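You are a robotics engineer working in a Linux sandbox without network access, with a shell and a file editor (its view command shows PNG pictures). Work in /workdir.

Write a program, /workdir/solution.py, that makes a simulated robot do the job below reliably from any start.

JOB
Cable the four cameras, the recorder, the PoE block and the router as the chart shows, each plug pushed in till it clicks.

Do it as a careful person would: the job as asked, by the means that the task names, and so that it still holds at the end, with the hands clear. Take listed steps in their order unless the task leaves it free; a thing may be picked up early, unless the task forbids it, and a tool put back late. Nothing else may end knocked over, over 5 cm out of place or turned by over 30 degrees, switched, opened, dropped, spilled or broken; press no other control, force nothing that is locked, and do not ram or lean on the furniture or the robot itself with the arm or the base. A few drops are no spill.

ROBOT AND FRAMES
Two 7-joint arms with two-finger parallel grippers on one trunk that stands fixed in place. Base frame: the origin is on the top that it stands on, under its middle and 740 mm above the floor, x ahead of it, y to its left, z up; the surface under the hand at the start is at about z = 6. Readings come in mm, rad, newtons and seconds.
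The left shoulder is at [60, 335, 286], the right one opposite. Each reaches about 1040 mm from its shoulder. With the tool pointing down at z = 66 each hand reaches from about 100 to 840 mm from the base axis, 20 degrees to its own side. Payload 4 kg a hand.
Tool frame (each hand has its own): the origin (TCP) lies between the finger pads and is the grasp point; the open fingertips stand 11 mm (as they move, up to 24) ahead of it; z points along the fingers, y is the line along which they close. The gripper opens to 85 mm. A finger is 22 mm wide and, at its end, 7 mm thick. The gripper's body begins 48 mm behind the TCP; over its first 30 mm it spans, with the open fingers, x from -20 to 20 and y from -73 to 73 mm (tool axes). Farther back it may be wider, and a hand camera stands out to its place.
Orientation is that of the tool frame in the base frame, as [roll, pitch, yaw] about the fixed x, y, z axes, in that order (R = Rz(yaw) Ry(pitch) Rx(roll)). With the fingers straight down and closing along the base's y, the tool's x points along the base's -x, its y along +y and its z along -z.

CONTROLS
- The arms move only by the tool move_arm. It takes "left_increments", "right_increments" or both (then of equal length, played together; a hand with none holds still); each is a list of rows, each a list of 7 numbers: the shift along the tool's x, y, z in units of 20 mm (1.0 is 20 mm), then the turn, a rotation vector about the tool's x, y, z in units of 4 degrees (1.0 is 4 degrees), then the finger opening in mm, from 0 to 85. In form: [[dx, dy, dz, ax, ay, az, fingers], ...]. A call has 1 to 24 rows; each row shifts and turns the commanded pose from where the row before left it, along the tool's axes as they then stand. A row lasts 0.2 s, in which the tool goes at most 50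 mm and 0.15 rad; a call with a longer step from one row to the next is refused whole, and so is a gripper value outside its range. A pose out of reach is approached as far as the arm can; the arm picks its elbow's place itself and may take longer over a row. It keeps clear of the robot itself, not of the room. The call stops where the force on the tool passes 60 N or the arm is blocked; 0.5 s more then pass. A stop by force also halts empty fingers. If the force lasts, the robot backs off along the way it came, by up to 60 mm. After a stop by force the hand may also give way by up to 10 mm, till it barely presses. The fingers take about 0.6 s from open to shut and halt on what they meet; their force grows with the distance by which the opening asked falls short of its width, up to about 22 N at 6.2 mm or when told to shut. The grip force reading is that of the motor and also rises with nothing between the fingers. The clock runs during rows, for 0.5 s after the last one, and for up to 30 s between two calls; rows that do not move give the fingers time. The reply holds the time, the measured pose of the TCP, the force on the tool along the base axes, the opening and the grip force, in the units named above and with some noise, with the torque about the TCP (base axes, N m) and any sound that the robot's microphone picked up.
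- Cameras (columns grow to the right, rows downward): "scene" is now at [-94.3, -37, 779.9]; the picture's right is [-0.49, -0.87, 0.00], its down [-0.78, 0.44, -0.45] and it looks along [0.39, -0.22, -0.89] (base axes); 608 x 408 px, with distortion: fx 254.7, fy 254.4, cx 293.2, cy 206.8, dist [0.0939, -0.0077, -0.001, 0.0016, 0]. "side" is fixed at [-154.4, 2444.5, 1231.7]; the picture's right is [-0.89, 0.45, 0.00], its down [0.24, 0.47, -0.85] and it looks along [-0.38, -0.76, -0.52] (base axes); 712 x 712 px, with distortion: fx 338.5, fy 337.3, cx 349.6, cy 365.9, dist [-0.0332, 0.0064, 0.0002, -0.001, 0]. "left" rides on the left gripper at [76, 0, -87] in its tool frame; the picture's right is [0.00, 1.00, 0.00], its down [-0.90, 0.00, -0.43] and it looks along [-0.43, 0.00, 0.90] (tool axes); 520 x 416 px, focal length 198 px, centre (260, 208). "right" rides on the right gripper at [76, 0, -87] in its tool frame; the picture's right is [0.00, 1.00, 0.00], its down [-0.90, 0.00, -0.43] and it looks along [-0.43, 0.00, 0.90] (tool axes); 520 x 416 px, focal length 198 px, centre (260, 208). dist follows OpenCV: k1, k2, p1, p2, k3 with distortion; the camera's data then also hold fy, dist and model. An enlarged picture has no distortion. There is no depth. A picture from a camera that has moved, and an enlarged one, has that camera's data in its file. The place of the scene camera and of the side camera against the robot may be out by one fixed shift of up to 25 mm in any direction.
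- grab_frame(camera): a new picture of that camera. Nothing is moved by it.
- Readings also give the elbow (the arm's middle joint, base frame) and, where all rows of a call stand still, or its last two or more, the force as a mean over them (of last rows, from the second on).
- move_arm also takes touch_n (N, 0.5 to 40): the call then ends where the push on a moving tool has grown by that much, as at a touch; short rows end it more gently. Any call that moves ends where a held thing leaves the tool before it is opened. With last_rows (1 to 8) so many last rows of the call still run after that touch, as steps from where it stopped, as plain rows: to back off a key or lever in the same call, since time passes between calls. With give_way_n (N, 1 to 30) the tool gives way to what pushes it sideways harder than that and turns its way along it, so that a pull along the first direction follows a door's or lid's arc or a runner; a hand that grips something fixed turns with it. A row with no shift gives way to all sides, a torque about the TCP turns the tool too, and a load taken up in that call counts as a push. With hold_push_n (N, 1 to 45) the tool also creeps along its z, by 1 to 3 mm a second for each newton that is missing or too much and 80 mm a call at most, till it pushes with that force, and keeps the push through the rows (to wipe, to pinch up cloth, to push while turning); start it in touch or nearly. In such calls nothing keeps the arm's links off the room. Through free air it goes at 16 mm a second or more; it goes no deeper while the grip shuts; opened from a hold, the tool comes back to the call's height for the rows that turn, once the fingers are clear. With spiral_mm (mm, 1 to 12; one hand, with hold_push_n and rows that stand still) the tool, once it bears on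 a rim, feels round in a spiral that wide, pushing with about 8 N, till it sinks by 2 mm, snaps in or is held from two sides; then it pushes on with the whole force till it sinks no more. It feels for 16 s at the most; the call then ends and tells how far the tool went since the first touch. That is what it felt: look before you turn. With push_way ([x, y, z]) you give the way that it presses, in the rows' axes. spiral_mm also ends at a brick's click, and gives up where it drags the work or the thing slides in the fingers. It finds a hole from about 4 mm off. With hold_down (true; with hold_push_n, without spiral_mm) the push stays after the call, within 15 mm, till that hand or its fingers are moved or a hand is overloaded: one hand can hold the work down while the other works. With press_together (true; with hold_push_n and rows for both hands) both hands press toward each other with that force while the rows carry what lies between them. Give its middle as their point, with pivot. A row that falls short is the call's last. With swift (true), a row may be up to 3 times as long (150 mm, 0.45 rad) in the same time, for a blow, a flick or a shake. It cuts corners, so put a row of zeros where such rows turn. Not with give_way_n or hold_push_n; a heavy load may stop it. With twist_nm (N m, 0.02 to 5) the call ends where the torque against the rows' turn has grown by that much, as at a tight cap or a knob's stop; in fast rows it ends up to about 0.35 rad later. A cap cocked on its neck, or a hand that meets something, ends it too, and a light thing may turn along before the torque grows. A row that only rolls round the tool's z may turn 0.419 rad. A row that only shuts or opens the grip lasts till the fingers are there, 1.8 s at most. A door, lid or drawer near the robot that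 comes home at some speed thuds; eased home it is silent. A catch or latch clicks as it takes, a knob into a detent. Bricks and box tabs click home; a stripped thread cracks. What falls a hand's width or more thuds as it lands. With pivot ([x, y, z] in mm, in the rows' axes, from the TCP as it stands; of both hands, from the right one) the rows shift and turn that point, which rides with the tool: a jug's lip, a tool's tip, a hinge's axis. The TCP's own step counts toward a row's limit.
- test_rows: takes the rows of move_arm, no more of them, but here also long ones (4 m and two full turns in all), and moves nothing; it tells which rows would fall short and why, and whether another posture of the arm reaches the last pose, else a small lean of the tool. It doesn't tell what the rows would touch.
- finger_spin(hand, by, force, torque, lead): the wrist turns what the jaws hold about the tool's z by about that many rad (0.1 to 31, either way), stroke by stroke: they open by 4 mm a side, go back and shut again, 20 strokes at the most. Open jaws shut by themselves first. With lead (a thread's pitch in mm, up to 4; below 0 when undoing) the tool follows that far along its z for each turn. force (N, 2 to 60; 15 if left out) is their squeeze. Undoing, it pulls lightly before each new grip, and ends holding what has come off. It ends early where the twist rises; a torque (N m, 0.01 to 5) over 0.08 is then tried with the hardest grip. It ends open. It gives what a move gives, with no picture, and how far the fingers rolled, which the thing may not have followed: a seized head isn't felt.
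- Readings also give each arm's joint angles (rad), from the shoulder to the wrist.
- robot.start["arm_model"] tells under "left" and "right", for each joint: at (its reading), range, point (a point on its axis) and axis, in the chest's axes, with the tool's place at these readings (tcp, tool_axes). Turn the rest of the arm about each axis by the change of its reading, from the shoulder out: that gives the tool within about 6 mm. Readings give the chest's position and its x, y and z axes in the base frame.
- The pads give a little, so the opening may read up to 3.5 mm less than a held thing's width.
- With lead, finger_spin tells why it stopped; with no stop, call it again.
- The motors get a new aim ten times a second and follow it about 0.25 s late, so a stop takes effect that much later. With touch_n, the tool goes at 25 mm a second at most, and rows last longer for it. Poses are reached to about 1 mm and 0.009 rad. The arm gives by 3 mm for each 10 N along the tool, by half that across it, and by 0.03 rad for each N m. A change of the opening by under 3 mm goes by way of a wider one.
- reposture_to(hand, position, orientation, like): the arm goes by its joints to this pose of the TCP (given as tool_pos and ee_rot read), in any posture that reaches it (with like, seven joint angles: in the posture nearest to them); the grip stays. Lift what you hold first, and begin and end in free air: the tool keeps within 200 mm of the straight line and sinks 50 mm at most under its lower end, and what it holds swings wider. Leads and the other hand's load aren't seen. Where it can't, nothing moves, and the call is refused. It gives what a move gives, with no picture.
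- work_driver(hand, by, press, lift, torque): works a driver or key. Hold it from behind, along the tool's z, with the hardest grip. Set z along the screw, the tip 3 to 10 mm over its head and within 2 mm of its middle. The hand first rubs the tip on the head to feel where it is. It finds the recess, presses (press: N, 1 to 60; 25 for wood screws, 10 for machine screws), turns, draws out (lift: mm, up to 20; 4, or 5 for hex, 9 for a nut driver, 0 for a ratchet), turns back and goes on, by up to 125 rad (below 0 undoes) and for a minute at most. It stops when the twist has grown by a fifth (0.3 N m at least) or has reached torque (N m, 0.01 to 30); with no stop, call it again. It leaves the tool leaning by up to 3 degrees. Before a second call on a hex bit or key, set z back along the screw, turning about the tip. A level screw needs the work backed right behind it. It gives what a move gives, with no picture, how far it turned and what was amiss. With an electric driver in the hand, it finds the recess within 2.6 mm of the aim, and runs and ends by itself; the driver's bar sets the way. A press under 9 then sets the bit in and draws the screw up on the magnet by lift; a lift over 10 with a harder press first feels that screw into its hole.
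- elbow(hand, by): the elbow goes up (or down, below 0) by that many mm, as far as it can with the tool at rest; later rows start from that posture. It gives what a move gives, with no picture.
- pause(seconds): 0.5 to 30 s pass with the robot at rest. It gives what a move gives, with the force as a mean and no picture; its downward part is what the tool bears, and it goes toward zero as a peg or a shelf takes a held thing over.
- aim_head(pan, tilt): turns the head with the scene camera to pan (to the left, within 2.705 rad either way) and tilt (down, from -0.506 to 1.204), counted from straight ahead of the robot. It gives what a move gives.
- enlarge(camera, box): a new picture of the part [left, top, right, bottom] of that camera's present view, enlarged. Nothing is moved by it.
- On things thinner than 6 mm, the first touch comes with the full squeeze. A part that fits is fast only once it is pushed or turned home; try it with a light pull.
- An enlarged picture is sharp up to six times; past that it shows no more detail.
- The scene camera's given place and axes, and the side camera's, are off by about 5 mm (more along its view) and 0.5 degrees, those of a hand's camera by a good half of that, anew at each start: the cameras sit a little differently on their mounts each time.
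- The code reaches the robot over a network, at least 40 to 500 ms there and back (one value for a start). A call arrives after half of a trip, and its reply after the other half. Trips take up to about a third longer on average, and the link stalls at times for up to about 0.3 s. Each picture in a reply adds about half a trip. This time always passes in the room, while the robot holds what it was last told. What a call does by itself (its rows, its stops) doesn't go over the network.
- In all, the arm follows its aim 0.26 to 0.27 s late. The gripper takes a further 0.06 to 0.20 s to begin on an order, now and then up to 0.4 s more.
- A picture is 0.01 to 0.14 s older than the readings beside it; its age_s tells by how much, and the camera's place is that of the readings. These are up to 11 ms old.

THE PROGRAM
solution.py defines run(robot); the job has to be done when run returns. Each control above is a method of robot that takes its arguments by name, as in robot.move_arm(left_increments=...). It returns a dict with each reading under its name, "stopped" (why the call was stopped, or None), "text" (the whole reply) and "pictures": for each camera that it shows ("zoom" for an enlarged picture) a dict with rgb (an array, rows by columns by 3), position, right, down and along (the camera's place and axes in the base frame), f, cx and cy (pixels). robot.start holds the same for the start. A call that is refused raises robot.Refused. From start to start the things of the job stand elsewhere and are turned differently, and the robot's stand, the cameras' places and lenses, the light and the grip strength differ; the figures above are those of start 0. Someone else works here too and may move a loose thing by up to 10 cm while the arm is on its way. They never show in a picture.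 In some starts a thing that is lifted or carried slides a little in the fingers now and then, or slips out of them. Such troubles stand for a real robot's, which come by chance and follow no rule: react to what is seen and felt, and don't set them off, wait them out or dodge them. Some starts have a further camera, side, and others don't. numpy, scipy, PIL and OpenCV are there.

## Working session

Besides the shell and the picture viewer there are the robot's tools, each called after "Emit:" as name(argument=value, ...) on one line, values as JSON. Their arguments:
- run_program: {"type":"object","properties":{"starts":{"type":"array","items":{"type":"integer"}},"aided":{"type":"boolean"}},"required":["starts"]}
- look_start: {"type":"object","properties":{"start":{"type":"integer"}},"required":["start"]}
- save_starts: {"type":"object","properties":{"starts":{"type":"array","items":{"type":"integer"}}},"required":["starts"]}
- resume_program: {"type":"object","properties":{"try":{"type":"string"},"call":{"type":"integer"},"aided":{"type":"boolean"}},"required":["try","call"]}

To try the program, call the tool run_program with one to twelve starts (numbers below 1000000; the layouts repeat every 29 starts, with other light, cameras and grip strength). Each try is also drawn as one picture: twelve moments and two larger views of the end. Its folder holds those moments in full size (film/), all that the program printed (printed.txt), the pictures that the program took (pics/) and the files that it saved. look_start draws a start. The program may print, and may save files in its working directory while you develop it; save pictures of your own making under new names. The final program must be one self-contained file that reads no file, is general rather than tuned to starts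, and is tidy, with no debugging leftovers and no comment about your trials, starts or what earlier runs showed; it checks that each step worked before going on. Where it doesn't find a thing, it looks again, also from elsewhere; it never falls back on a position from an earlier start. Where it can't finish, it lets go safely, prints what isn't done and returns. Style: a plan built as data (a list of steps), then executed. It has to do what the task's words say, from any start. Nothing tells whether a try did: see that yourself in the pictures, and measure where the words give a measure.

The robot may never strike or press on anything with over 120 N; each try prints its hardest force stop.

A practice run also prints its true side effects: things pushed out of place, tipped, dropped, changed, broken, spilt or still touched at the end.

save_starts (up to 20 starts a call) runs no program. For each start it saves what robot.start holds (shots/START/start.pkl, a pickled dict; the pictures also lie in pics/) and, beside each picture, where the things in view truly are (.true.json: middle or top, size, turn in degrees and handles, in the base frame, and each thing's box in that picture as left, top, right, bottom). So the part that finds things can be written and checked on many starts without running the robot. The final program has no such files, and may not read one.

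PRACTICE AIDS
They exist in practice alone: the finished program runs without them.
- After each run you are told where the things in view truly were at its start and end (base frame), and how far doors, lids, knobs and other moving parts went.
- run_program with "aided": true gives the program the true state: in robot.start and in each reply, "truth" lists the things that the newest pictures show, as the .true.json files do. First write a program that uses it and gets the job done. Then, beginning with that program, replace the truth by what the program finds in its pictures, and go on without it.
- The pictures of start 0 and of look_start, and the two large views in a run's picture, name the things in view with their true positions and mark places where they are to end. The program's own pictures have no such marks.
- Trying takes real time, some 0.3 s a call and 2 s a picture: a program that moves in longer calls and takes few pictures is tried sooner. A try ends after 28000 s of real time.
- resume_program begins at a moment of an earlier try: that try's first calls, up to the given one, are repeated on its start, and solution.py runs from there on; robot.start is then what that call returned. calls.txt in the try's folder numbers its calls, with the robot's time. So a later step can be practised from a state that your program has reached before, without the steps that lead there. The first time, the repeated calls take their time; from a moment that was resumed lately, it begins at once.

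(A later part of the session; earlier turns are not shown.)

```bash
cd /workdir; cat src/d_arm.py src/e_scene.py
```

```text
# ---------------------------------------------------------------- the arms

FRAME, FOCAL = np.array([520, 416]), 198.2
HAND_BALLS = np.array([[76, 0, -87, 25], [-30, 0, -120, 25], [45, 0, -165, 25], [0, 0, -125, 40],
                       [0, 38, -55, 22], [0, -38, -55, 22], [0, 20, -20, 15], [0, -20, -20, 15],
                       [0, 10, 10, 11], [0, -10, 10, 11]], float)
MAST_BALLS = np.array([[-z / 9, 0, z, 45] for z in range(0, 800, 60)], float)


def balls(points, tool):
    """The arm as balls (x, y, z, radius), from its shoulder to its hand."""
    joints = [points[1], points[3], points[5], tool([0, 0, -165])]
    links = np.vstack([np.linspace(a, b, n) for a, b, n in zip(joints, joints[1:], (7, 6, 4))])
    return np.vstack([np.column_stack([links, np.full(len(links), 46.0)]),
                      np.column_stack([tool(HAND_BALLS[:, :3]), HAND_BALLS[:, 3]])])


def gap_between(a, b):
    return (np.linalg.norm(a[:, None, :3] - b[None, :, :3], axis=2) - a[:, None, 3] - b[None, :, 3]).min()


class Arm:
    def __init__(self, cell, name):
        self.cell, self.name = cell, name
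        self.chain = Chain(cell.reply['arm_model'][name], np.array(cell.reply['chest position']))
        self.side = np.sign(self.chain.shoulder[1])
        self.opening = float(np.clip(self.reading('opening'), 0, 85))
        self.correction, self.shift = Pose(), np.zeros(3)
        self.other, self.parked = None, False
        self.rest = (350, 480, 380) if self.side > 0 else (370, -330, 380)
        self.row = None        # the row's pose by this arm's readings
        self.load = None       # the pose of what it holds, in the tool's frame
        self.aim = self.pose   # the commanded pose; the hand lands a little off it, anew with each move

    def reading(self, what):
        return np.array(self.cell.reply[f'{self.name}_{what}'], float)

    @property
    def pose(self):
        return Pose(self.reading('tool_pos'), Rotation.from_euler('xyz', self.reading('ee_rot')).as_matrix())

    @property
    def joints(self):
        return self.reading('joint angles')

    def body(self, q=None):
        points, _, tool = self.chain.forward(self.joints if q is None else q)
        return balls(points, tool)

    # ------------------------------------------------------------ planning

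    def pedestal(self):
        return np.array([[*self.chain.shoulder[:2], z, 48] for z in range(40, 300, 60)])

    def margin(self, states, other):
        """The least room (mm) along the states, to the surroundings, the robot and the joints' ends."""
        least, hand = 40.0, len(HAND_BALLS)
        fixed = np.vstack([MAST_BALLS, self.other.pedestal(), other])
        own = self.pedestal()
        for q, points, tool, miss in states:
            body = balls(points, tool)[2:]
            ends = np.minimum(q - self.chain.low, self.chain.high - q) * [200, 200, 200, 500, 200, 200, 200]
            least = min(least, gap_between(body, fixed) - 10, gap_between(body[-hand - 4:], own) - 10,
                        40 - 10 * miss, ends.min() - 5)
            if self.cell.row is not None:
                gaps = room_at(self.cell.row.inverse()(body[:, :3])) - body[:, 3]
                least = min(least, gaps[:-hand].min() - 15, 40 + 10 * gaps[-hand:].min())
            if least < -30:
                break
        return least

    def swing(self, postures):
        """The states on the way through the postures, by the joints."""
        for start, end in zip(postures, postures[1:]):
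            for q in np.linspace(start, end, 3 + int(np.abs(end - start).max() * 6))[1:]:
                points, _, tool = self.chain.forward(q)
                yield q, points, tool, max(0.0, 110 - tool.p[2])

    def ratings(self, route, other):
        """(margin along the route, posture) for postures at the route's start."""
        for swivel, flipped in itertools.product((0, -15, 15, -30, 30, -45, 45), (True, False)):
            q = self.chain.posture(route[0], swivel, flipped)
            if q is not None:
                yield self.margin(self.chain.follow(q, route), other) - (swivel / 20) ** 2, q

    def postures(self, route, other):
        return sorted(self.ratings(route, other), key=lambda entry: -entry[0])

    def can(self, route):
        """Whether some posture has room for the route, once the other arm is out of the way."""
        ends = (self.chain.posture(pose, 0, False) for pose in route)
        if not all(q is not None and q[3] < self.chain.high[3] - 0.04 for q in ends):
            return False
        other = self.other.body(None if self.other.parked else self.other.chain.posture(hand_at(self.other.rest), 0, True))
        return any(margin > 8 for margin, _ in self.ratings(route, other))

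    # ------------------------------------------------------------ moving

    def move(self, *route, mm=40, rest=0, opening=None, **options):
        """Goes along the route in straight lines, mm to a row, and rests for some rows; tells if nothing stopped it."""
        self.opening, self.parked = self.opening if opening is None else float(opening), False
        poses, rows, stopped = [self.aim], [], None
        for start, goal in zip((self.aim, *route), route):
            for step in start.towards(goal, mm, min(7.0, max(2.0, mm / 4))):
                change = poses[-1].inverse() * step
                shift = np.round(change.p / 20, 2)   # the robot takes rows to two decimals
                swing = np.round(np.degrees(Rotation.from_matrix(change.R).as_rotvec()) / 4, 2)
                rows.append([*shift.tolist(), *swing.tolist(), self.opening])
                poses.append(poses[-1] * Pose(shift * 20, Rotation.from_rotvec(np.radians(swing * 4)).as_matrix()))
        rows += [[0.0] * 6 + [self.opening]] * rest
        for first in range(0, len(rows), 24):
            stopped = self.cell.call('move_arm', **{f'{self.name}_increments': rows[first:first + 24]}, **options)['stopped']
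            if stopped:
                note('   stopped', self.name, re.sub('.*hand.: ', '', stopped)[:60], self.pose, self.reading('contact_force'))  #dev
                break
        self.aim = poses[-1]
        if stopped:
            row = re.search(r'row (\d+)', stopped)
            row = first + int(row[1]) if row else len(poses)
            touched = 'asked' in stopped and row < len(poses)
            self.aim = poses[row - 1].nearest_towards(poses[row], self.pose) if touched else self.pose
        if route:
            off = self.aim.inverse() * self.pose
            self.aim = self.aim.between(self.pose, 0.2 if np.linalg.norm(off.p) < 2.5 and angle_of(off.R) < 1.5 else 1)
        if stopped and 'left the tool' in stopped:
            self.load = None
            raise Trouble(f'the {self.name} hand lost what it held')
        return not stopped

    def nudge(self, *route, force, mm=20, opening=None):
        """Goes slowly along the route till it meets that force; tells whether it got to the end."""
        return self.move(*route, mm=mm, opening=opening, touch_n=force)

    def grip(self, opening, rows=4):
        self.move(opening=opening, rest=rows)
        return float(self.reading('opening'))

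    def travel(self, *route, then=(), mm=40, opening=None):
        """Goes through free air along the route, in a posture that also suits the poses that come then."""
        other = self.other.body()
        margin = self.margin(self.chain.follow(self.joints, [*route, *then]), other)
        note('   travel', self.name, route[-1], 'margin', margin)  #dev
        if margin < np.clip(self.margin(self.chain.follow(self.joints, [self.pose]), other) - 3, -5, 12):
            route = self.change_posture(route, then, margin, other)
        if not self.move(*route, mm=mm, rest=1, opening=opening) or np.linalg.norm(self.pose.p - route[-1].p) > 12:
            raise Trouble(f'the {self.name} hand did not get where it was sent')

    def change_posture(self, route, then, margin, other):
        """Takes a better posture, high over the route's start, if there is one, and gives the route that is left."""
        here, choices = self.pose, []
        first = next((i for i, pose in enumerate(route) if np.linalg.norm((pose.p - here.p)[:2]) > 1), len(route) - 1)
        aloft = [q for _, q in self.postures([hand_at((400, self.side * 250, 480))], other)]
        for height, cost in ((140, 0), (280, 3)):
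            start, station = (pose.at_height(max(pose.p[2], height)) for pose in (here, route[first]))
            rise = list(self.chain.follow(self.joints, [start]))
            risen, rising = rise[-1][0], self.margin(rise[2:], other) + 15
            for better, q in self.postures([station, *route[first:], *then], other)[:6]:
                by = [min(aloft, key=lambda via: np.linalg.norm(via - end)) for end in (risen, q)]
                for way in ([risen, q], [risen, by[0], q], [risen, *by, q]):
                    room = min(better, rising, self.margin(list(self.swing(way))[1:], other) + 8)
                    choices.append((min(room, 28) - cost - 3 * np.abs(np.diff(way, axis=0)).max(1).sum(), room, start, way))
                    if room > min(better, 28) - 1:
                        break
            if any(room > 26 for _, room, _, _ in choices):
                break
        choices = [choice for choice in choices if choice[1] > max(margin + 4, 0)]
        if not choices:
            if margin < 0:
                raise Trouble(f'the {self.name} arm has no room for its way')
            return route
        _, room, start, way = max(choices, key=lambda choice: choice[0])
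        note('   reposture', self.name, way[-1], len(way), room)  #dev
        self.move(start)
        for q in way[1:]:
            self.swing_to(q)
        return route[first:]

    def swing_to(self, q, splits=3):
        """Goes to the posture by the joints, in parts where the robot refuses the whole."""
        pose, half = self.chain.forward(q)[2], (self.joints + q) / 2
        path = np.array([tool.p for _, _, tool, _ in self.swing([self.joints, q])])
        chord = np.linspace(self.pose.p, pose.p, len(path) + 1)[1:]
        if np.linalg.norm(path - chord, axis=1).max() < 170 and path[:, 2].min() > chord[:, 2].min() - 40 or not splits:
            try:
                self.cell.call('reposture_to', hand=self.name, position=pose.p.tolist(), like=q.tolist(),
                               orientation=Rotation.from_matrix(pose.R).as_euler('xyz').tolist())
                self.aim = self.pose
                return
            except Trouble:
                if not splits:
                    raise
        self.swing_to(half, splits - 1)
        self.swing_to(q, splits - 1)

    def park(self):
        """Goes up and out to its own side."""
        if not self.parked:
            risen = self.pose.at_height(max(self.pose.p[2], 150))
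            goals = [hand_at(self.rest, heading) for heading in (0, -40, 40, -80, 80)]
            self.travel(risen, max(goals, key=lambda goal: min(25, self.margin(
                self.chain.follow(self.joints, [risen, goal]), self.other.body()))))
            self.parked = True

    # ------------------------------------------------------------ looking

    def view(self, picture):
        return View(picture, float(self.reading('opening')), self.correction, self.shift)

    def look(self, target, width):
        """An enlarged picture that spans about width (mm) at the target."""
        seen = (self.pose * CAMERA * self.correction).inverse()(target)
        half = np.clip(width / np.linalg.norm(seen) * FOCAL / FRAME[0], 1 / 6, 1) * FRAME / 2
        middle = np.clip(seen[:2] / max(seen[2], 1.0) * FOCAL + FRAME / 2, half, FRAME - half)
        box = np.round(np.concatenate([middle - half, middle + half])).astype(int).tolist()
        return self.view(self.cell.call('enlarge', camera=self.name, box=box)['pictures']['zoom'])

    def learn_camera(self):
        """Looks at the recorder from several sides to learn how the camera sits, and where the row is."""
        row = self.cell.row
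        middle = row(RECORDER_MARKS[[0, -1]].mean(0))
        poses = [hand_at(middle + offset, heading, lean) for offset, heading, lean in (
            ((40, 80, 110), 0, 0), ((20, 0, 75), -45, 0), ((10, 0, 95), 0, 14), ((20, 0, 75), 45, 0), ((40, -80, 110), 0, 0))]
        self.travel(self.pose.at_height(max(self.pose.p[2], 220)), poses[0].at_height(220), then=poses, opening=85)
        views, offsets = [], []
        for pose in poses:
            self.travel(pose)
            views.append(self.look(middle, 215))
            keep(views[-1], f'{self.name}_cal')  #dev
            offsets.append((self.pose * CAMERA).p - views[-1].given.p)
        self.shift = np.mean(offsets, 0)
        self.correction, self.row = calibrate([View(view.picture, 85, shift=self.shift) for view in views], row)
        self.cell.row = self.row


# ---------------------------------------------------------------- what lies on the bench

PLAIN = 0.4   # a lower score may not be a plug at all


class Scene:
    """The leads that one view from above shows within a rectangle."""

    def __init__(self, view, row, low, high, grain):
        self.view, self.row, self.plan = view, row, Plan(low, high, 5.0, grain)
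        spots = row.inverse()(self.plan.points)
        self.y = spots[..., 1].mean()
        self.open = (room_at(spots + 20 * Z) > 2) & (spots[..., 1] > -622) & (spots[..., 1] < 345) & view.shows(self.plan.points)
        self.masks = {name: mask & self.open for name, mask in lead_masks(view, self.plan).items()}
        self.masks['white'] &= spots[..., 0] < -3   # farther back lie the cameras' own white cables
        shaded = self.room(but='black', edges=False) < 8   # the deep shadow beside a lead looks like the black one
        cores = self.without_specks(self.masks['black'] & ~shaded)
        self.masks['black'] = ndimage.binary_dilation(cores, iterations=round(12 / grain), mask=self.masks['black'])

    def taken(self, colours):
        """Where one of those leads lies."""
        size = max(2, round(2 / self.plan.grain))
        return ndimage.binary_opening(np.any([self.masks[colour] for colour in colours], 0), np.ones((size, size)))

    def without_specks(self, mask):
        patches, _ = ndimage.label(mask, np.ones((3, 3)))
        return mask & (np.bincount(patches.ravel())[patches] * self.plan.grain ** 2 > 150)

    def lead(self, colour):
        return self.without_specks(self.taken([colour]))

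    def room(self, but, edges=True):
        """How far each spot is from the other leads, and from the edges of the open bench."""
        return ndimage.distance_transform_edt(~self.taken(set(COLOURS) - {but}) & (self.open | (not edges))) * self.plan.grain

    def covered(self, pose, x, y, but=None):
        """How many square mm of a rectangle about the pose lie on leads."""
        return self.plan.value(self.taken(set(COLOURS) - {but}), pose(grid(x, y))).sum()

    def plugs(self, colour):
        """(score, pose) for each plug of that colour that isn't in a port, the plainest first."""
        found = find_plugs(self.view, self.plan, self.masks[colour], colour)
        return [(score, plug) for score, plug in found if not self.in_port(plug)]

    def in_port(self, plug):
        for port in PORTS.values():
            boot = self.view.cast(self.row(port - (TIP - SEATED - BOOT) * X), 5)
            if np.linalg.norm(boot - plug(BOOT * X)) < 9 and abs(wrapped(plug.heading - self.row.heading)) < 20:
                return True
        bench = np.median(self.view.sample(self.view.logs(), self.plan.points[::10, ::10]), (0, 1))
        label = plug.at_height(SOCKET_AXIS + LABEL[2])(grid((15, 27), (-6, 7)))
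        return yellow(self.view.sample(self.view.logs(), label[None]) - bench).mean() > 0.25

    def is_empty(self, port, colour):
        """Whether the port is in view, and no plug of that colour stands out of it."""
        spots = self.view.cast(port.ahead(-21, 0, 3).p, 5) + grid((-7, 8), (-3, 4))
        return self.plan.value(self.open, spots).min() > 0.5 and self.plan.value(self.masks[colour], spots).mean() < 0.1

    def is_left(self, colour, plug):
        """Whether the plug ends the left leg of its U."""
        return plug.inverse()(self.plan.points[self.lead(colour)])[:, 1].sum() < 0

    def cable_ends(self, colour):
        """Poses at the ends of what shows of a lead, facing outwards."""
        points, ends = self.plan.points[self.lead(colour)][::5], []
        outwards = [point - points[np.linalg.norm(points - point, axis=1) < 45].mean(0) for point in points]
        for point, out in sorted(zip(points, outwards), key=lambda entry: -np.linalg.norm(entry[1])):
            if np.linalg.norm(out) > 14 and all(np.linalg.norm(point - end.p) > 35 for end in ends):
                ends.append(Pose.at(point, np.degrees(np.arctan2(out[1], out[0]))))
        return ends

    def lying_on(self, colour):
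        """For each other lead, how many square mm of it lie in the breaks of this one."""
        size = round(12 / self.plan.grain)
        own, bridged = self.lead(colour).astype(np.uint8), np.zeros_like(self.open)
        for heading in range(0, 180, 15):
            reach = np.round(size * turn(Z, heading)[:2, 0]).astype(int)
            line = cv2.line(np.zeros((2 * size + 1,) * 2, np.uint8), (size - reach).tolist(), (size + reach).tolist(), 1)
            bridged |= cv2.morphologyEx(own, cv2.MORPH_CLOSE, line) > 0
        return {other: (bridged & self.lead(other)).sum() * self.plan.grain ** 2 for other in COLOURS if other != colour}

    def trace(self, colour, plug):
        """Poses along the cable behind a plug, 5 mm apart and facing the plug."""
        middle = ndimage.gaussian_filter(self.masks[colour].astype(np.float32), 2 / self.plan.grain)
        poses = [plug.level().ahead(-22)]
        while len(poses) < 24:
            ways = [poses[-1] * Pose.at((0, 0, 0), bend) for bend in (0, -4, 4, -8, 8, -13, 13, -19, 19)]
            scores = [self.plan.value(middle, way(np.outer([-4, -7, -10, -14, -18], X))).mean() for way in ways]
            if max(scores) < 0.2:
                break
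            poses.append(ways[np.argmax(scores)].ahead(-5))
        return poses[1:]
```

```bash
cd /workdir; cat src/a_base.py src/b_pattern.py
```

```text
"""Cables four cameras, a recorder, a PoE block and a router with six patch leads.

The hand cameras find everything. Lengths are in mm and, unless said otherwise, angles in degrees.
A thing's own frame has x along the way a plug goes in, y to the left and z up.
"""
import itertools
import pickle  #dev
import re
import time  #dev
from collections import namedtuple
from contextlib import contextmanager, suppress

import cv2
import numpy as np
from scipy import ndimage
from scipy.optimize import least_squares
from scipy.spatial.transform import Rotation

X, Y, Z = np.eye(3)
DOWN = np.diag([-1.0, 1.0, -1.0])
LOG = []  #dev
def note(*a):  #dev
    with open('log.txt', 'a') as f:  #dev
        print('%6.1f' % (LOG[0].reply['time'] if LOG else 0), *[np.round(x, 2).tolist() if isinstance(x, (np.ndarray, float, np.floating)) else x for x in a], file=f)  #dev

def keep(view, name, **more):  #dev
    keep.n = getattr(keep, 'n', 0) + 1  #dev
    note('#%d' % keep.n, name)  #dev
    row = LOG[0].row  #dev
    pickle.dump(dict(view.kept, row=row and (row.p, row.R), truth=LOG[0].reply.get('truth'), time=LOG[0].reply['time'], **more), open('%03d_%s.pkl' % (keep.n, name.replace(' ', '')), 'wb'))  #dev


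class Trouble(Exception):
    """A step didn't work; the plan may try it again."""


# ---------------------------------------------------------------- geometry

def turn(axis, degrees):
    return Rotation.from_rotvec(np.radians(degrees) * np.asarray(axis, float)).as_matrix()


def angle_of(R):
    return np.degrees(np.arccos(np.clip((np.trace(R) - 1) / 2, -1, 1)))


def wrapped(degrees):
    return (degrees + 180) % 360 - 180


class Pose:
    def __init__(self, p=(0, 0, 0), R=np.eye(3)):
        self.p, self.R = np.array(p, float), R
    def __repr__(self):  #dev
        return '<%.1f %.1f %.1f | %.1f %.1f %.1f>' % (*self.p, *self.angles)  #dev

    @staticmethod
    def at(p, heading=0.0, dip=0.0, roll=0.0):
        return Pose(p, Rotation.from_euler('ZYX', [heading, dip, roll], degrees=True).as_matrix())

    @property
    def angles(self):
        """Heading, dip (nose down) and roll."""
        R = self.R
        return np.degrees([np.arctan2(R[1, 0], R[0, 0]), -np.arcsin(np.clip(R[2, 0], -1, 1)),
                           np.arctan2(R[2, 1], R[2, 2])])

    @property
    def heading(self):
        return self.angles[0]

    def __mul__(self, other):
        return Pose(self.p + self.R @ other.p, self.R @ other.R)

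    def __call__(self, points):
        return self.p + np.asarray(points, float) @ self.R.T

    def inverse(self):
        return Pose(-self.R.T @ self.p, self.R.T)

    def moved(self, x=0.0, y=0.0, z=0.0):
        """Shifted along the base's axes."""
        return Pose(self.p + [x, y, z], self.R)

    def ahead(self, x=0.0, y=0.0, z=0.0):
        """Shifted along its own axes."""
        return Pose(self([x, y, z]), self.R)

    def at_height(self, z):
        return self.moved(z=z - self.p[2])

    def level(self):
        return Pose.at(self.p, self.heading)

    def between(self, goal, part):
        swing = Rotation.from_matrix(self.R.T @ goal.R).as_rotvec()
        return Pose(self.p + (goal.p - self.p) * part, self.R @ Rotation.from_rotvec(swing * part).as_matrix())

    def nearest_towards(self, goal, pose):
        """The pose on the line to the goal that is nearest to the given one."""
        way = goal.p - self.p
        return self.between(goal, (pose.p - self.p) @ way / max(way @ way, 1e-6))

    def towards(self, goal, mm, degrees):
        """Even steps to the goal, none longer than mm or degrees."""
        swing = Rotation.from_matrix(self.R.T @ goal.R).as_rotvec()
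        n = int(np.ceil(max(np.linalg.norm(goal.p - self.p) / mm, np.degrees(np.linalg.norm(swing)) / degrees, 1e-6)))
        parts = np.arange(1, n + 1) / n
        turns = Rotation.from_rotvec(np.outer(parts, swing)).as_matrix()
        return [Pose(self.p + (goal.p - self.p) * u, self.R @ r) for u, r in zip(parts, turns)]


def hand_at(p, heading=0.0, lean=0.0):
    """The fingers point down, or by lean along the heading; the camera trails behind them."""
    return Pose(p, turn(Z, heading) @ turn(Y, -lean) @ DOWN)


class Chain:
    """An arm's kinematics, from the robot's own model of it."""

    def __init__(self, model, chest):
        self.at = np.array(model['at'])
        self.low, self.high = np.array(model['range']).T
        self.axes = np.array(model['axis'], float)
        self.axes /= np.linalg.norm(self.axes, axis=1)[:, None]
        self.points = np.vstack([model['point'], model['tcp']]) + chest
        self.tool = Rotation.from_matrix(np.array(model['tool_axes']).T).as_matrix()
        points, axes, upright = self.forward(np.zeros(7))
        self.signs, self.upright = np.sign(axes.sum(1)), upright.R
        self.shoulder = np.append(points[0, :2], points[1, 2])
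        self.lengths = np.diff(points[1::2, 2])

    def forward(self, q):
        """The joints' points and axes, and the tool's pose."""
        R, t, points, axes = np.eye(3), np.zeros(3), [], []
        turns = Rotation.from_rotvec(self.axes * (q - self.at)[:, None]).as_matrix()
        for axis, point, r in zip(self.axes, self.points, turns):
            points.append(R @ point + t)
            axes.append(R @ axis)
            t, R = t + R @ (point - r @ point), R @ r
        points.append(R @ self.points[7] + t)
        return np.array(points), np.array(axes), Pose(points[7], R @ self.tool)

    def posture(self, pose, swivel, flipped):
        """Joint angles for a pose, with the elbow swung from its top by swivel; None out of reach."""
        upper, fore, hand = self.lengths
        aim = pose.p.copy()
        for _ in range(3):
            wrist = aim - pose.R[:, 2] * hand - self.shoulder
            span = np.linalg.norm(wrist)
            bend = (span ** 2 - upper ** 2 - fore ** 2) / (2 * upper * fore)
            if abs(bend) > 0.99:
                return None
            way = wrist / span
            up = turn(way, swivel) @ (Z - way * way[2]) / np.hypot(*way[:2])
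            along = (span ** 2 + upper ** 2 - fore ** 2) / (2 * span * upper)
            elbow = way * along + up * np.sqrt(1 - along ** 2)
            q = [np.arctan2(elbow[1], elbow[0]), np.arccos(elbow[2])]
            frame = Rotation.from_euler('ZY', q).as_matrix()
            q += [np.arctan2(wrist @ frame[:, 1], wrist @ frame[:, 0]), np.arccos(bend)]
            M = (frame @ Rotation.from_euler('ZY', q[2:]).as_matrix()).T @ pose.R @ self.upright.T
            q += [np.arctan2(M[1, 2], M[0, 2]), np.arccos(np.clip(M[2, 2], -1, 1)), np.arctan2(M[2, 1], -M[2, 0])]
            if flipped:
                q[4:] = q[4] + np.pi, -q[5], q[6] + np.pi
            q = np.radians(wrapped(np.degrees(q) * self.signs))
            aim += pose.p - self.forward(q)[2].p
        return q

    def follow(self, q, route):
        """The postures that the arm passes through when its tool goes along the route."""
        points, axes, tool = self.forward(q)
        last = tool
        for goal in route:
            for step in last.towards(goal, 20, 6):
                for _ in range(2):
                    J = np.vstack([np.cross(axes, points[7] - points[:7]).T / 1000, axes.T])
                    miss = np.append((step.p - tool.p) / 1000, Rotation.from_matrix(step.R @ tool.R.T).as_rotvec())
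                    q = q + J.T @ np.linalg.solve(J @ J.T + 1e-5 * np.eye(6), miss)
                    points, axes, tool = self.forward(q)
                yield q, points, tool, np.linalg.norm(step.p - tool.p)
            last = goal


# ---------------------------------------------------------------- pictures

CAMERA = Pose([76, 0, -87], np.array([[0, 1, 0], [-0.9028, 0, -0.43], [-0.43, 0, 0.9028]]).T)


def fingertips(opening):
    """How far the fingertips stand ahead of the tool's origin."""
    return 24.5 - 13.5 * (opening / 85) ** 2


class View:
    """A hand camera's picture, placed in the base frame."""

    def __init__(self, picture, opening, correction=Pose(), shift=np.zeros(3)):
        axes = np.array([picture['right'], picture['down'], picture['along']], float).T
        self.given = Pose(picture['position'], Rotation.from_matrix(axes).as_matrix())
        self.camera = self.given.moved(*shift) * correction
        self.tool = self.given.moved(*shift) * CAMERA.inverse()
        self.picture, self.rgb, self.opening, self.blurred = picture, picture['rgb'], opening, {}
        self.kept = dict(pic=picture, opening=opening, corr=(correction.p, correction.R), shift=shift)  #dev
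        self.f, self.centre = picture['f'], np.array([picture['cx'], picture['cy']]) - 0.5

    def project(self, points):
        seen = (points - self.camera.p) @ self.camera.R
        return seen[..., :2] / np.maximum(seen[..., 2:], 1.0) * self.f + self.centre

    def cast(self, point, z):
        """Where a point seems to lie on the level z."""
        ray = point - self.camera.p
        return self.camera.p + ray * (z - self.camera.p[2]) / ray[2]

    def sample(self, image, points):
        uv = self.project(points).astype(np.float32)
        return cv2.remap(image, uv[..., 0], uv[..., 1], cv2.INTER_LINEAR, borderMode=cv2.BORDER_REPLICATE)

    def shows(self, points):
        """Which points lie in the picture and aren't behind the fingers."""
        uv = self.project(points)
        shown = (uv > 0).all(-1) & (uv < np.array(self.rgb.shape[1::-1]) - 1).all(-1)
        eye = self.tool.inverse()(self.camera.p)
        ray = self.tool.inverse()(points) - eye
        for side in (11.0, -11.0):
            part = (side - eye[0]) / np.minimum(ray[..., 0], -1e-6)
            behind_tip = fingertips(self.opening) + 1 - (eye[2] + part * ray[..., 2])
            beside = np.abs(eye[1] + part * ray[..., 1]) - self.opening / 2
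            shown &= (part > 1) | (behind_tip < 0) | (beside > 10 + behind_tip) | ((beside < -1) & (behind_tip < 55))
        return shown

    def logs(self, blur=0.0):
        """Logarithms of red, green and blue: their differences don't depend on the light."""
        blur = round(blur, 1)
        if blur not in self.blurred:
            image = self.rgb.astype(np.float32)
            self.blurred[blur] = np.log((cv2.GaussianBlur(image, (0, 0), blur) if blur else image) + 10)
        return self.blurred[blur]


class Plan:
    """A picture of a level as seen from above: rows run along x, columns along y."""

    def __init__(self, low, high, z, grain):
        self.low, self.grain = np.array(low, float), grain
        x, y = np.meshgrid(np.arange(low[0], high[0], grain), np.arange(low[1], high[1], grain), indexing='ij')
        self.points = np.stack([x, y, np.full_like(x, z)], -1)

    def value(self, image, points):
        cells = (np.asarray(points)[..., :2] - self.low) / self.grain
        return ndimage.map_coordinates(image.astype(np.float32), np.moveaxis(cells, -1, 0), order=1)

    def of(self, view):
        return view.sample(view.logs(), self.points), view.shows(self.points)


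def grid(x, y):
    """Level points, 1 mm apart, over the two ranges."""
    return np.stack(np.meshgrid(np.arange(*x), np.arange(*y), [0]), -1).reshape(-1, 3)


BRIGHT = np.array([1.0, 1.0, 1.0]) / 3
YELLOW = np.array([0.5, 0.5, -1.0])
BLUE = np.array([-1.0, 0.0, 1.0])


class Pattern:
    """The edges of a thing, each with the change of colour that one expects when crossing it inwards."""

    def __init__(self):
        self.points, self.inward, self.facing, self.cues = (np.zeros((0, 3)) for _ in range(4))

    def edge(self, start, end, inward, facing, cue, spacing):
        n = max(2, round(np.linalg.norm(np.subtract(end, start)) / spacing))
        points = start + np.outer((np.arange(n) + 0.5) / n, np.subtract(end, start))
        self.points = np.vstack([self.points, points])
        self.inward = np.vstack([self.inward, np.tile(inward, (n, 1))])
        self.facing = np.vstack([self.facing, np.tile(facing, (n, 1))])
        self.cues = np.vstack([self.cues, np.tile(cue, (n, 1))])
        return self

    def panel(self, x, y, z, cue, spacing, sides='+-lr'):
        """A rectangle on top (z is a number) or in front (x is a number); the other two are ranges.

        Its sides are l and r along y, and + and - along the other range.
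        """
        on_top = np.ndim(z) == 0
        way, facing, span = (X, Z, x) if on_top else (Z, -X, z)
        level = Z * z if on_top else X * x
        for side, value, inward in (('-', span[0], way), ('+', span[1], -way)):
            if side in sides:
                self.edge(level + way * value + Y * y[0], level + way * value + Y * y[1], inward, facing, cue, spacing)
        for side, value, inward in (('r', y[0], Y), ('l', y[1], -Y)):
            if side in sides:
                self.edge(level + Y * value + way * span[0], level + Y * value + way * span[1], inward, facing, cue, spacing)
        return self

    def scores(self, views, pose, changes, gap):
        """How well the views agree, from -1 to 1, with the pose changed by each (x, y, z, roll, dip, heading)."""
        middle = self.points.mean(0)
        turns = pose.R @ Rotation.from_rotvec(np.radians(changes[:, 3:])).as_matrix()
        middles = pose(middle + changes[:, :3])[:, None]
        total = np.zeros(len(changes))
        for view in views:
            sight = pose.inverse()(view.camera.p) - self.points
            seen = (sight * self.facing).sum(1) > 0.1 * np.linalg.norm(sight, axis=1)
            if not seen.any():
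                continue
            pixel = np.linalg.norm(sight, axis=1).mean() / view.f
            image = view.logs(max(0.6, 0.5 * gap / pixel))
            inner, outer = (middles + (self.points - middle + side * gap * self.inward)[seen] @ turns.transpose(0, 2, 1)
                            for side in (1, -1))
            step = ((view.sample(image, inner) - view.sample(image, outer)) * self.cues[seen]).sum(-1)
            total += (step / (np.abs(step) + 0.2) * view.shows(inner)).mean(1)
        return total / len(views)

    def changed(self, pose, change):
        middle = self.points.mean(0)
        swing = Rotation.from_rotvec(np.radians(change[3:])).as_matrix()
        return pose * Pose(middle + change[:3] - swing @ middle, swing)

    def fit(self, views, pose, ranges, gaps, samples=320):
        """The best pose within the ranges around the given one, and its score; each gap is a finer search."""
        random = np.random.default_rng(0)
        ranges = np.array(ranges, float)
        size = self.points.var(0)
        per_mm = np.append(np.ones(3), np.degrees(1 / np.sqrt(size.sum() - size + 1)))
        changes = random.uniform(-ranges, ranges, (samples * 5, 6))
        for gap in gaps:
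            for spread in (0.8, 0.5, 0.3, 0.15):
                best = changes[np.argsort(-self.scores(views, pose, changes, gap))[:samples // 16]]
                noise = random.normal(0, np.minimum(ranges / 2, gap * per_mm) * spread, (samples, 6))
                noise[::16] = 0
                changes = np.clip(np.repeat(best, 16, 0) + noise, -ranges, ranges)
        scores = self.scores(views, pose, changes, gaps[-1])
        best = changes[np.argsort(-scores)[:12]]
        alike = (np.abs(best - best[0]) < gaps[-1] * per_mm).all(1)
        return self.changed(pose, best[alike].mean(0)), scores.max()

    def edges_seen(self, view, pose, reach):
        """For the points whose edge shows within reach: their indices, pixels, and the edge's normal in mm a pixel."""
        steps = np.linspace(-reach, reach, 25)
        lines = pose(self.points[:, None] + steps[:, None] * self.inward[:, None])
        colours = np.exp(view.sample(view.logs(0.7), lines))
        slopes = np.gradient((colours / colours.mean(1, keepdims=True) * self.cues[:, None]).sum(-1), axis=1)
        weights = np.maximum(slopes - 0.6 * slopes.max(1, keepdims=True), 0) + 1e-9
        offsets = weights @ steps / weights.sum(1)
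        sight = pose.inverse()(view.camera.p) - self.points
        good = np.flatnonzero((np.maximum(slopes, 0).sum(1) > 0.12) & (slopes.sum(1) > 0.06) & view.shows(lines[:, 12])
                              & (weights @ steps ** 2 / weights.sum(1) - offsets ** 2 < (reach / 3) ** 2)
                              & ((sight * self.facing).sum(1) > 0.1 * np.linalg.norm(sight, axis=1)))
        points = (self.points + offsets[:, None] * self.inward)[good]
        pixels = view.project(pose(points))
        along = view.project(pose(points + np.cross(self.inward, self.facing)[good])) - pixels
        normals = along[:, ::-1] * [1, -1] / np.linalg.norm(along, axis=1, keepdims=True)
        return good, pixels, normals * np.linalg.norm(sight[good], axis=1, keepdims=True) / view.f

    def refine(self, views, pose, expected, doubts, reaches=(0.9, 0.5)):
        """Lays the edges on those in the views, weighed against an expected pose with its six doubts.

        Gives the pose, and the share of the edges that agree with it.
        """
        middle = self.points.mean(0)

        def misses(change):
            moved = self.changed(pose, change)
            off = expected.inverse() * moved
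            turned = np.degrees(Rotation.from_matrix(off.R).as_rotvec())
            edges = [((view.project(moved(self.points[good])) - pixels) * normals).sum(1) / 0.2
                     for view, (good, pixels, normals) in zip(views, seen)]
            edges = np.concatenate(edges)
            return np.concatenate([np.append(off(middle) - middle, turned) / doubts, edges / (1 + edges ** 2) ** 0.25])

        for reach in reaches:
            seen = [self.edges_seen(view, pose, reach) for view in views]
            result = least_squares(misses, np.zeros(6))
            pose = self.changed(pose, result.x)
        return pose, (np.abs(result.fun[6:]) < 1).sum() / (len(self.points) * len(views))
```

```bash
cd /workdir; cat src/c_things.py src/c_plugs.py src/c_sockets.py; cat dev/b.sh dev/sm.sh dev/lg.sh src/y_dev.py
```

```text
# ---------------------------------------------------------------- the things on the bench
# The row of devices has its origin on the bench, under the recorder's port PoE 1.

RECORDER_TOP = 41.2
RECORDER_MARKS = np.array([[3.5, y, RECORDER_TOP] for y in (0, -32, -64, -96, -160)])

ROW = (Pattern()
       .panel((0, 152), (-184, 24), RECORDER_TOP, -BRIGHT, 12)
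       .panel((0, 92), (-317, -209), 34.0, BRIGHT, 10)
       .panel((0, 80), (-453, -341), 34.0, BLUE - BRIGHT, 10))

MARKS = Pattern()
for mark in RECORDER_MARKS:
    MARKS.panel((mark[0] - 2.1, mark[0] + 2.1), (mark[1] - 1.6, mark[1] + 1.6), RECORDER_TOP, BRIGHT, 1.0)

PORTS = {'camera A': (0, 204, 14.2), 'recorder PoE 1': (0, 0, 16.2), 'recorder PoE 2': (0, -32, 16.2),
         'recorder PoE 3': (0, -64, 16.2), 'recorder LAN': (0, -160, 16.2), 'router 1': (0, -232, 16.2),
         'router 2': (0, -264, 16.2), 'PoE block uplink': (0, -366, 16.2), 'PoE block 1': (0, -404, 16.2),
         'camera D': (0, -530, 14.2)}
OPENING = Pattern().panel(0, (-6.3, 6.3), (-4.1, 7.0), -BRIGHT, 1.0)

# What stands about the row and has to be kept clear of: a box's lowest and highest corner, and a radius around it.
FAR = 2000
OBSTACLES = np.array([
    (-FAR, -FAR, -FAR, FAR, -640, FAR, 0),    # side wall
    (340, -FAR, -FAR, FAR, FAR, FAR, 0),      # back wall
    (-FAR, -FAR, -FAR, FAR, FAR, 0, 0),       # bench
    (195, -520, 0, FAR, 0, 360, 0),           # chart
    (183, 26, 74, FAR, 157, 124, 8),          # bullet cameras: bodies and feet
    (200, 18, 0, FAR, 165, 74, 0),
    (65, 204, 0, 65, 204, 15, 43),            # dome camera A: foot, ball and port
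    (65, 204, 0, 65, 204, 59, 34),
    (0, 192, 0, 30, 216, 27, 0),
    (65, -530, 0, 65, -530, 15, 43),          # dome camera D
    (65, -530, 0, 65, -530, 59, 34),
    (0, -542, 0, 30, -518, 27, 0),
    (0, -455, 0, 152, 24, 42, 0),             # recorder, router and PoE block
    (20, 385, 0, FAR, FAR, 330, 0),           # the neighbouring job's chart
], float)


def room_at(points):
    """How far points in the row's frame are from the nearest obstacle."""
    points = np.asarray(points)[..., None, :]
    outside = np.maximum(np.maximum(OBSTACLES[:, :3] - points, points - OBSTACLES[:, 3:6]), 0)
    return (np.linalg.norm(outside, axis=-1) - OBSTACLES[:, 6]).min(-1)


def find_row(views):
    """The row's pose, roughly, from wide views."""
    places = np.array([(x, y, 0, 0, 0, 0) for x in range(250, 560, 6) for y in range(-250, 360, 6)], float)
    best = places[ROW.scores(views, Pose(), places, 8.0).argmax()]
    return ROW.fit(views, Pose(best[:3]), (10, 10, 0, 0, 0, 5), (5.0, 2.5))[0]


def find_marks(view, row, slack):
    """The white marks over the recorder's ports that the view shows, and their pixels."""
    steps = np.arange(-slack, slack + 0.1, 1.1)
    changes = np.array([(x, y, z, 0, 0, 0) for x in steps for y in steps for z in 0.7 * steps[::3]])
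    best = changes[np.argsort(-MARKS.scores([view], row, changes, 1.2))[:3]]
    pose, score = max((MARKS.fit([view], MARKS.changed(row, change), (2, 2, 2, 0, 0, 1.5), (1.0, 0.8), 96) for change in best),
                      key=lambda entry: entry[1])
    marks, pixels = [], []
    for mark in RECORDER_MARKS:
        centre = pose(mark)
        for _ in range(2):
            plan = Plan(centre[:2] - 3.2, centre[:2] + 3.25, centre[2], 0.1)
            light = view.sample(view.rgb, plan.points).mean(-1)
            dark, bright = np.percentile(light, [25, 90])
            weight = np.clip((light - dark) / (bright - dark + 1), 0.3, 0.7) - 0.3 + 1e-9
            centre = np.tensordot(weight, plan.points, 2) / weight.sum()
        if score > 0.6 and bright > 2 * dark and np.linalg.norm(centre - pose(mark)) < 1.2 and view.shows(plan.points).all():
            marks.append(mark)
            pixels.append(view.project(centre))
    note('marks', pose, score, len(marks))  #dev
    return np.reshape(marks, (-1, 3)), np.reshape(pixels, (-1, 2))


def calibrate(views, row):
    """How the camera really sits on its mount, and the row's pose, from views of the recorder's marks."""
    def unpack(v):
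        return Pose(v[:3], Rotation.from_rotvec(np.radians(v[3:6])).as_matrix()), Pose.at(v[6:9], v[9])

    def misses(v):
        correction, pose = unpack(v)
        rows = [v[:3] / (3, 3, 5), v[3:6] / 0.3, v[8:9] / 0.2]
        for view, (marks, pixels) in zip(views, sightings):
            view.camera = view.tool * CAMERA * correction
            rows.append((view.project(pose(marks)) - pixels).ravel() / 0.2)
        return np.concatenate(rows)

    values = [0] * 6 + [*row.p, row.heading]
    for slack in (22, 3.3):
        sightings = [find_marks(view, unpack(values)[1], slack) for view in views]
        values = least_squares(misses, values, loss='soft_l1').x
        miss = np.percentile(np.abs(misses(values)), 90) * 0.2
        note('calibration', values, miss)  #dev
    if miss > 1.2 or sum(len(marks) >= 3 for marks, _ in sightings) < len(views) - 1:
        raise Trouble("the recorder's marks weren't seen well")
    return unpack(values)


# ---------------------------------------------------------------- the leads
# A plug's origin is in its middle.

TIP, SEATED = 22.3, 12.5   # the plug's tip, and how far that goes into a port
BOOT = -3.5                # the middle of the block that the fingers hold

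# Each lead's colour against the bench's, as logarithms of red, green and blue, and the cue for its edges.
Colour = namedtuple('Colour', 'tint cue')
COLOURS = {'white': Colour((0.37, 0.34, 0.29), 2 * BRIGHT),
           'black': Colour((-1.0, -1.03, -1.06), -BRIGHT),
           'red': Colour((0.06, -0.78, -0.85), np.array([0.8, -0.4, -0.4])),
           'orange': Colour((0.25, -0.28, -0.79), np.array([0.7, 0.0, -0.7])),
           'pink': Colour((0.33, -0.11, 0.01), np.array([1.6, -1.2, -0.4])),
           'purple': Colour((-0.35, -0.67, -0.14), np.array([0.2, -1.4, 1.2]))}
SHADES = (0, -0.25, -0.45)   # the bench itself, and shadows on it


def with_latch(pattern, spacing):
    pattern.edge((22.4, -2.6, 5.3), (22.4, 2.6, 5.3), -X, Z, BRIGHT, spacing / 2)
    for side in (1, -1):
        pattern.edge((12.3, side * 2.93, 5.5), (22, side * 2.93, 5.2), -side * Y, Z, BRIGHT, spacing)
        pattern.edge((11.9, side * 1.9, 5.6), (11.9, side * 2.7, 5.6), X, Z, BRIGHT, spacing / 2)
        pattern.edge((3.5, side * 1.6, 7.6), (11.5, side * 1.6, 5.9), -side * Y, Z, BRIGHT, spacing)
    return pattern.edge((2.7, -1.3, 7.6), (2.7, 1.3, 7.6), X, Z, BRIGHT, spacing / 3)


def with_ribs(pattern, cue, spacing):
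    for side in (1, -1):
        pattern.edge((-11, side * 5.1, 0), (-22, side * 3.5, 0), -side * Y, Z, cue, spacing)
        pattern.edge((-25, side * 2.35, 0), (-33, side * 2.35, 0), -side * Y, Z, cue, spacing)
    return pattern


def boot_pattern(colour, spacing, half_width=6.6, top=4.8):
    """A plug's coloured part, which looks much the same whichever way up it lies."""
    cue, pattern = COLOURS[colour].cue, Pattern()
    for side in (1, -1):
        pattern.edge((-7.5, side * half_width, top - 1.5), (3, side * half_width, top - 1.5), -side * Y, Z, cue, spacing * 0.7)
        pattern.edge((3.3, side * (half_width - 2), top), (3.3, side * (half_width - 0.6), top), -X, Z, cue, spacing / 4)
    return with_ribs(pattern, cue, spacing)


def plug_pattern(colour, spacing):
    return with_latch(boot_pattern(colour, spacing), spacing)


def held_pattern(colour):
    """What shows of a plug between the fingers, where its boot lies in their shade."""
    pattern = with_ribs(with_latch(Pattern(), 1.0), COLOURS[colour].cue, 2.5)
    for side in (1, -1):
        pattern.edge((3.3, side * 2.5, 4.8), (3.3, side * 5.0, 4.8), -X, Z, -BRIGHT, 0.6)
    return pattern


def lead_masks(view, plan):
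    """Where on the plan each colour shows."""
    logs, shown = plan.of(view)
    coarse = max(1, round(1.5 / plan.grain))
    levels = np.clip((logs[::coarse, ::coarse] - 2.3) * 75, 0, 255).astype(np.uint8)
    bench = cv2.resize(cv2.medianBlur(levels, 41), logs.shape[1::-1]) / 75 + 2.3
    tints = {name: colour.tint for name, colour in COLOURS.items()}
    tints['black'] = np.log(0.28 + 17 / np.exp(bench))   # it stands out less where the bench is dim
    offs = [logs - bench - tint for tint in (*SHADES, *tints.values())]
    misfits = [off.var(-1) / 0.06 ** 2 + off.mean(-1) ** 2 / 0.2 ** 2 for off in offs]
    nearest = np.argmin(misfits, 0)
    masks = {name: (nearest == index) & shown for index, name in enumerate(COLOURS, len(SHADES))}
    gleams = ndimage.binary_closing(masks['black'], iterations=round(2 / plan.grain))
    masks['black'] |= gleams & (nearest > 0) & (nearest < len(SHADES))
    return masks


def find_plugs(view, plan, mask, colour):
    """(score, pose) for each plug of that colour that lies on the plan, the plainest first."""
    solid = ndimage.binary_fill_holes(ndimage.binary_closing(mask, iterations=2))
    width = ndimage.distance_transform_edt(solid) * plan.grain
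    peaks = np.argwhere((width == ndimage.maximum_filter(width, round(11 / plan.grain))) & (width > 3.5) & (width < 10))
    pattern, tried, found = plug_pattern(colour, 2.0), [], []
    for peak in sorted(peaks, key=lambda cell: -width[tuple(cell)]):
        middle = plan.points[tuple(peak)]
        if len(tried) == 8 or any(np.linalg.norm(middle - other) < 7 for other in tried):
            continue
        tried.append(middle)
        guesses = [Pose.at(middle, heading).ahead(-BOOT) for heading in range(0, 360, 10)]
        guesses.sort(key=lambda pose: -pattern.scores([view], pose, np.zeros((1, 6)), 2.0)[0])
        other = next(pose for pose in guesses if abs(wrapped(pose.heading - guesses[0].heading)) > 35)
        found.append(max((pattern.fit([view], guess, (5, 4, 0, 0, 0, 15), (1.8, 1.1), 96)[::-1]
                          for guess in (guesses[0], other)), key=lambda entry: entry[0]))
    plugs = []
    for score, pose in sorted(found, key=lambda entry: -entry[0]):
        flanks = min(plan.value(solid, pose(grid((-8, 1), y))).mean() for y in ((3, 6), (-5, -2)))
        cable = plan.value(solid, pose(grid((-40, -12), (-1, 2)))).mean()
        apart = all((np.abs(other.inverse()(pose(BOOT * X))[:2]) > (36, 8)).any() for _, other in plugs)
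        if score > 0.3 and flanks > (0.3 if score > 0.5 else 0.55) and cable > 0.4 and apart:
            plugs.append((score, pose))
    return plugs


# ---------------------------------------------------------------- the bullet cameras' loose sockets
# A socket's origin is in its face, on the line along which a plug goes in.

SOCKETS = {'camera B', 'camera C'}
SOCKET_AXIS = 8.6
LABEL = np.array([11.6, 0, 11.2])
SOCKET = (Pattern()
          .panel((LABEL[0] - 7.5, LABEL[0] + 7.5), (-7.5, 7.5), LABEL[2], YELLOW, 1.2)
          .edge((3, -8, 10.6), (3, 8, 10.6), X, Z, BRIGHT, 1.0))
NOTCH = (Pattern()   # the top of its opening, with the slot for the latch
         .panel(0, (-1.9, 1.9), (5.3, 7.2), -BRIGHT, 0.5, '+lr')
         .edge((0, 3.6, 4.1), (0, 5.5, 4.1), -Z, -X, -BRIGHT, 0.4)
         .edge((0, -3.6, 4.1), (0, -5.5, 4.1), -Z, -X, -BRIGHT, 0.4))


def yellow(tints):
    return (tints @ YELLOW > 0.55) & (tints[..., 0] - tints[..., 1] < 0.33)


def label_mask(view, plan):
    logs, shown = plan.of(view)
    return yellow(logs - np.median(logs[shown], 0)) & shown


def letter_on(view, socket):
    """B has a bar across its middle, where C is open."""
    def shade(x, y):
        return view.sample(view.logs(), socket(LABEL + np.stack(np.meshgrid(x, y, [0]), -1)[:, :, 0]))[..., :2].mean()
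    paper, stem = shade([-4, 0, 4], [-5.5, 5.5]), shade([-2, 0, 2], [1.6, 2.2])
    note('letter', paper, stem, shade([0, 0.4, 0.8], [-1.4, -0.6, 0.2]))  #dev
    return 'B' if shade([0, 0.4, 0.8], [-1.4, -0.6, 0.2]) < (paper + stem) / 2 else 'C'


def find_sockets(view, row):
    """The poses of the sockets that lie with their labels up, by their cameras' names."""
    plan = Plan(row.p[:2] + (-70, -20), row.p[:2] + (200, 182), SOCKET_AXIS + LABEL[2], 0.5)
    patches, count = ndimage.label(ndimage.binary_fill_holes(ndimage.binary_closing(label_mask(view, plan), iterations=2)))
    found = []
    for index in range(1, count + 1):
        points = plan.points[patches == index]
        if 90 < len(points) * plan.grain ** 2 < 400:
            guesses = [Pose.at(points.mean(0), heading).ahead(*-LABEL) for heading in range(0, 360, 10)]
            guess = max(guesses, key=lambda pose: SOCKET.scores([view], pose, np.zeros((1, 6)), 1.5)[0])
            pose, score = SOCKET.fit([view], guess, (2, 2, 0, 0, 0, 8), (1.5, 0.8), 96)
            note('socket', row.inverse() * pose, score)  #dev
            if score > 0.35:
                found.append((score, letter_on(view, pose), pose))
    return {f'camera {letter}': pose for _, letter, pose in sorted(found, key=lambda entry: entry[0])}
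#!/bin/bash
cd /workdir; dev/build.sh src/e_scene.py src/f_holds.py src/g_job.py "$@" && python3 dev/lint.py
#!/bin/bash
# summary of a run: sm.sh 024 [starts]
r=$1; shift; ss="$@"; [ -z "$ss" ] && ss=$(ls -d runs/${r}_start* | sed 's/.*start//' | sort -n)
for s in $ss; do echo "== $s"; grep -E 'PLAN|SEATED|TROUBLE|RELAY|UNTANGLE|HEARD|EMPTY|END|refused|its limit|holds|CAP' runs/${r}_start$s/log.txt | sed -E "s/^ *([0-9]+)\.[0-9] +/\1 /; s/SEATED ([a-z]+) .*/+\1/; s/TROUBLE/!/; s/the //g; s/[\(\)',]//g" | cut -c1-110 | tr '\n' ';'; echo; done
#!/bin/bash
# usage: lg.sh run from to [extra exclude]
awk -v a=$2 -v b=$3 '$1>=a && $1<=b' runs/$1/log.txt | grep -v "travel\|marks\|calibration\|stopped\|letter\|costs\|PLAN\|harder\|opening${4:+\\|$4}" | sed 's/np.float64//g; s/ -0.0 0.0>/>/g; s/ 5.1 |/ |/g' | cut -c1-140

class Cell:
    def __init__(self, robot):
        self.robot, self.reply, self.row = robot, robot.start, None
        LOG[:]=[self]
        self.left, self.right = Arm(self,'left'), Arm(self,'right')
        self.left.other, self.right.other = self.right, self.left
    def call(self, control, **a):
        reply = getattr(self.robot, control)(**a)
        if control!='enlarge': self.reply = reply
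        return reply
```

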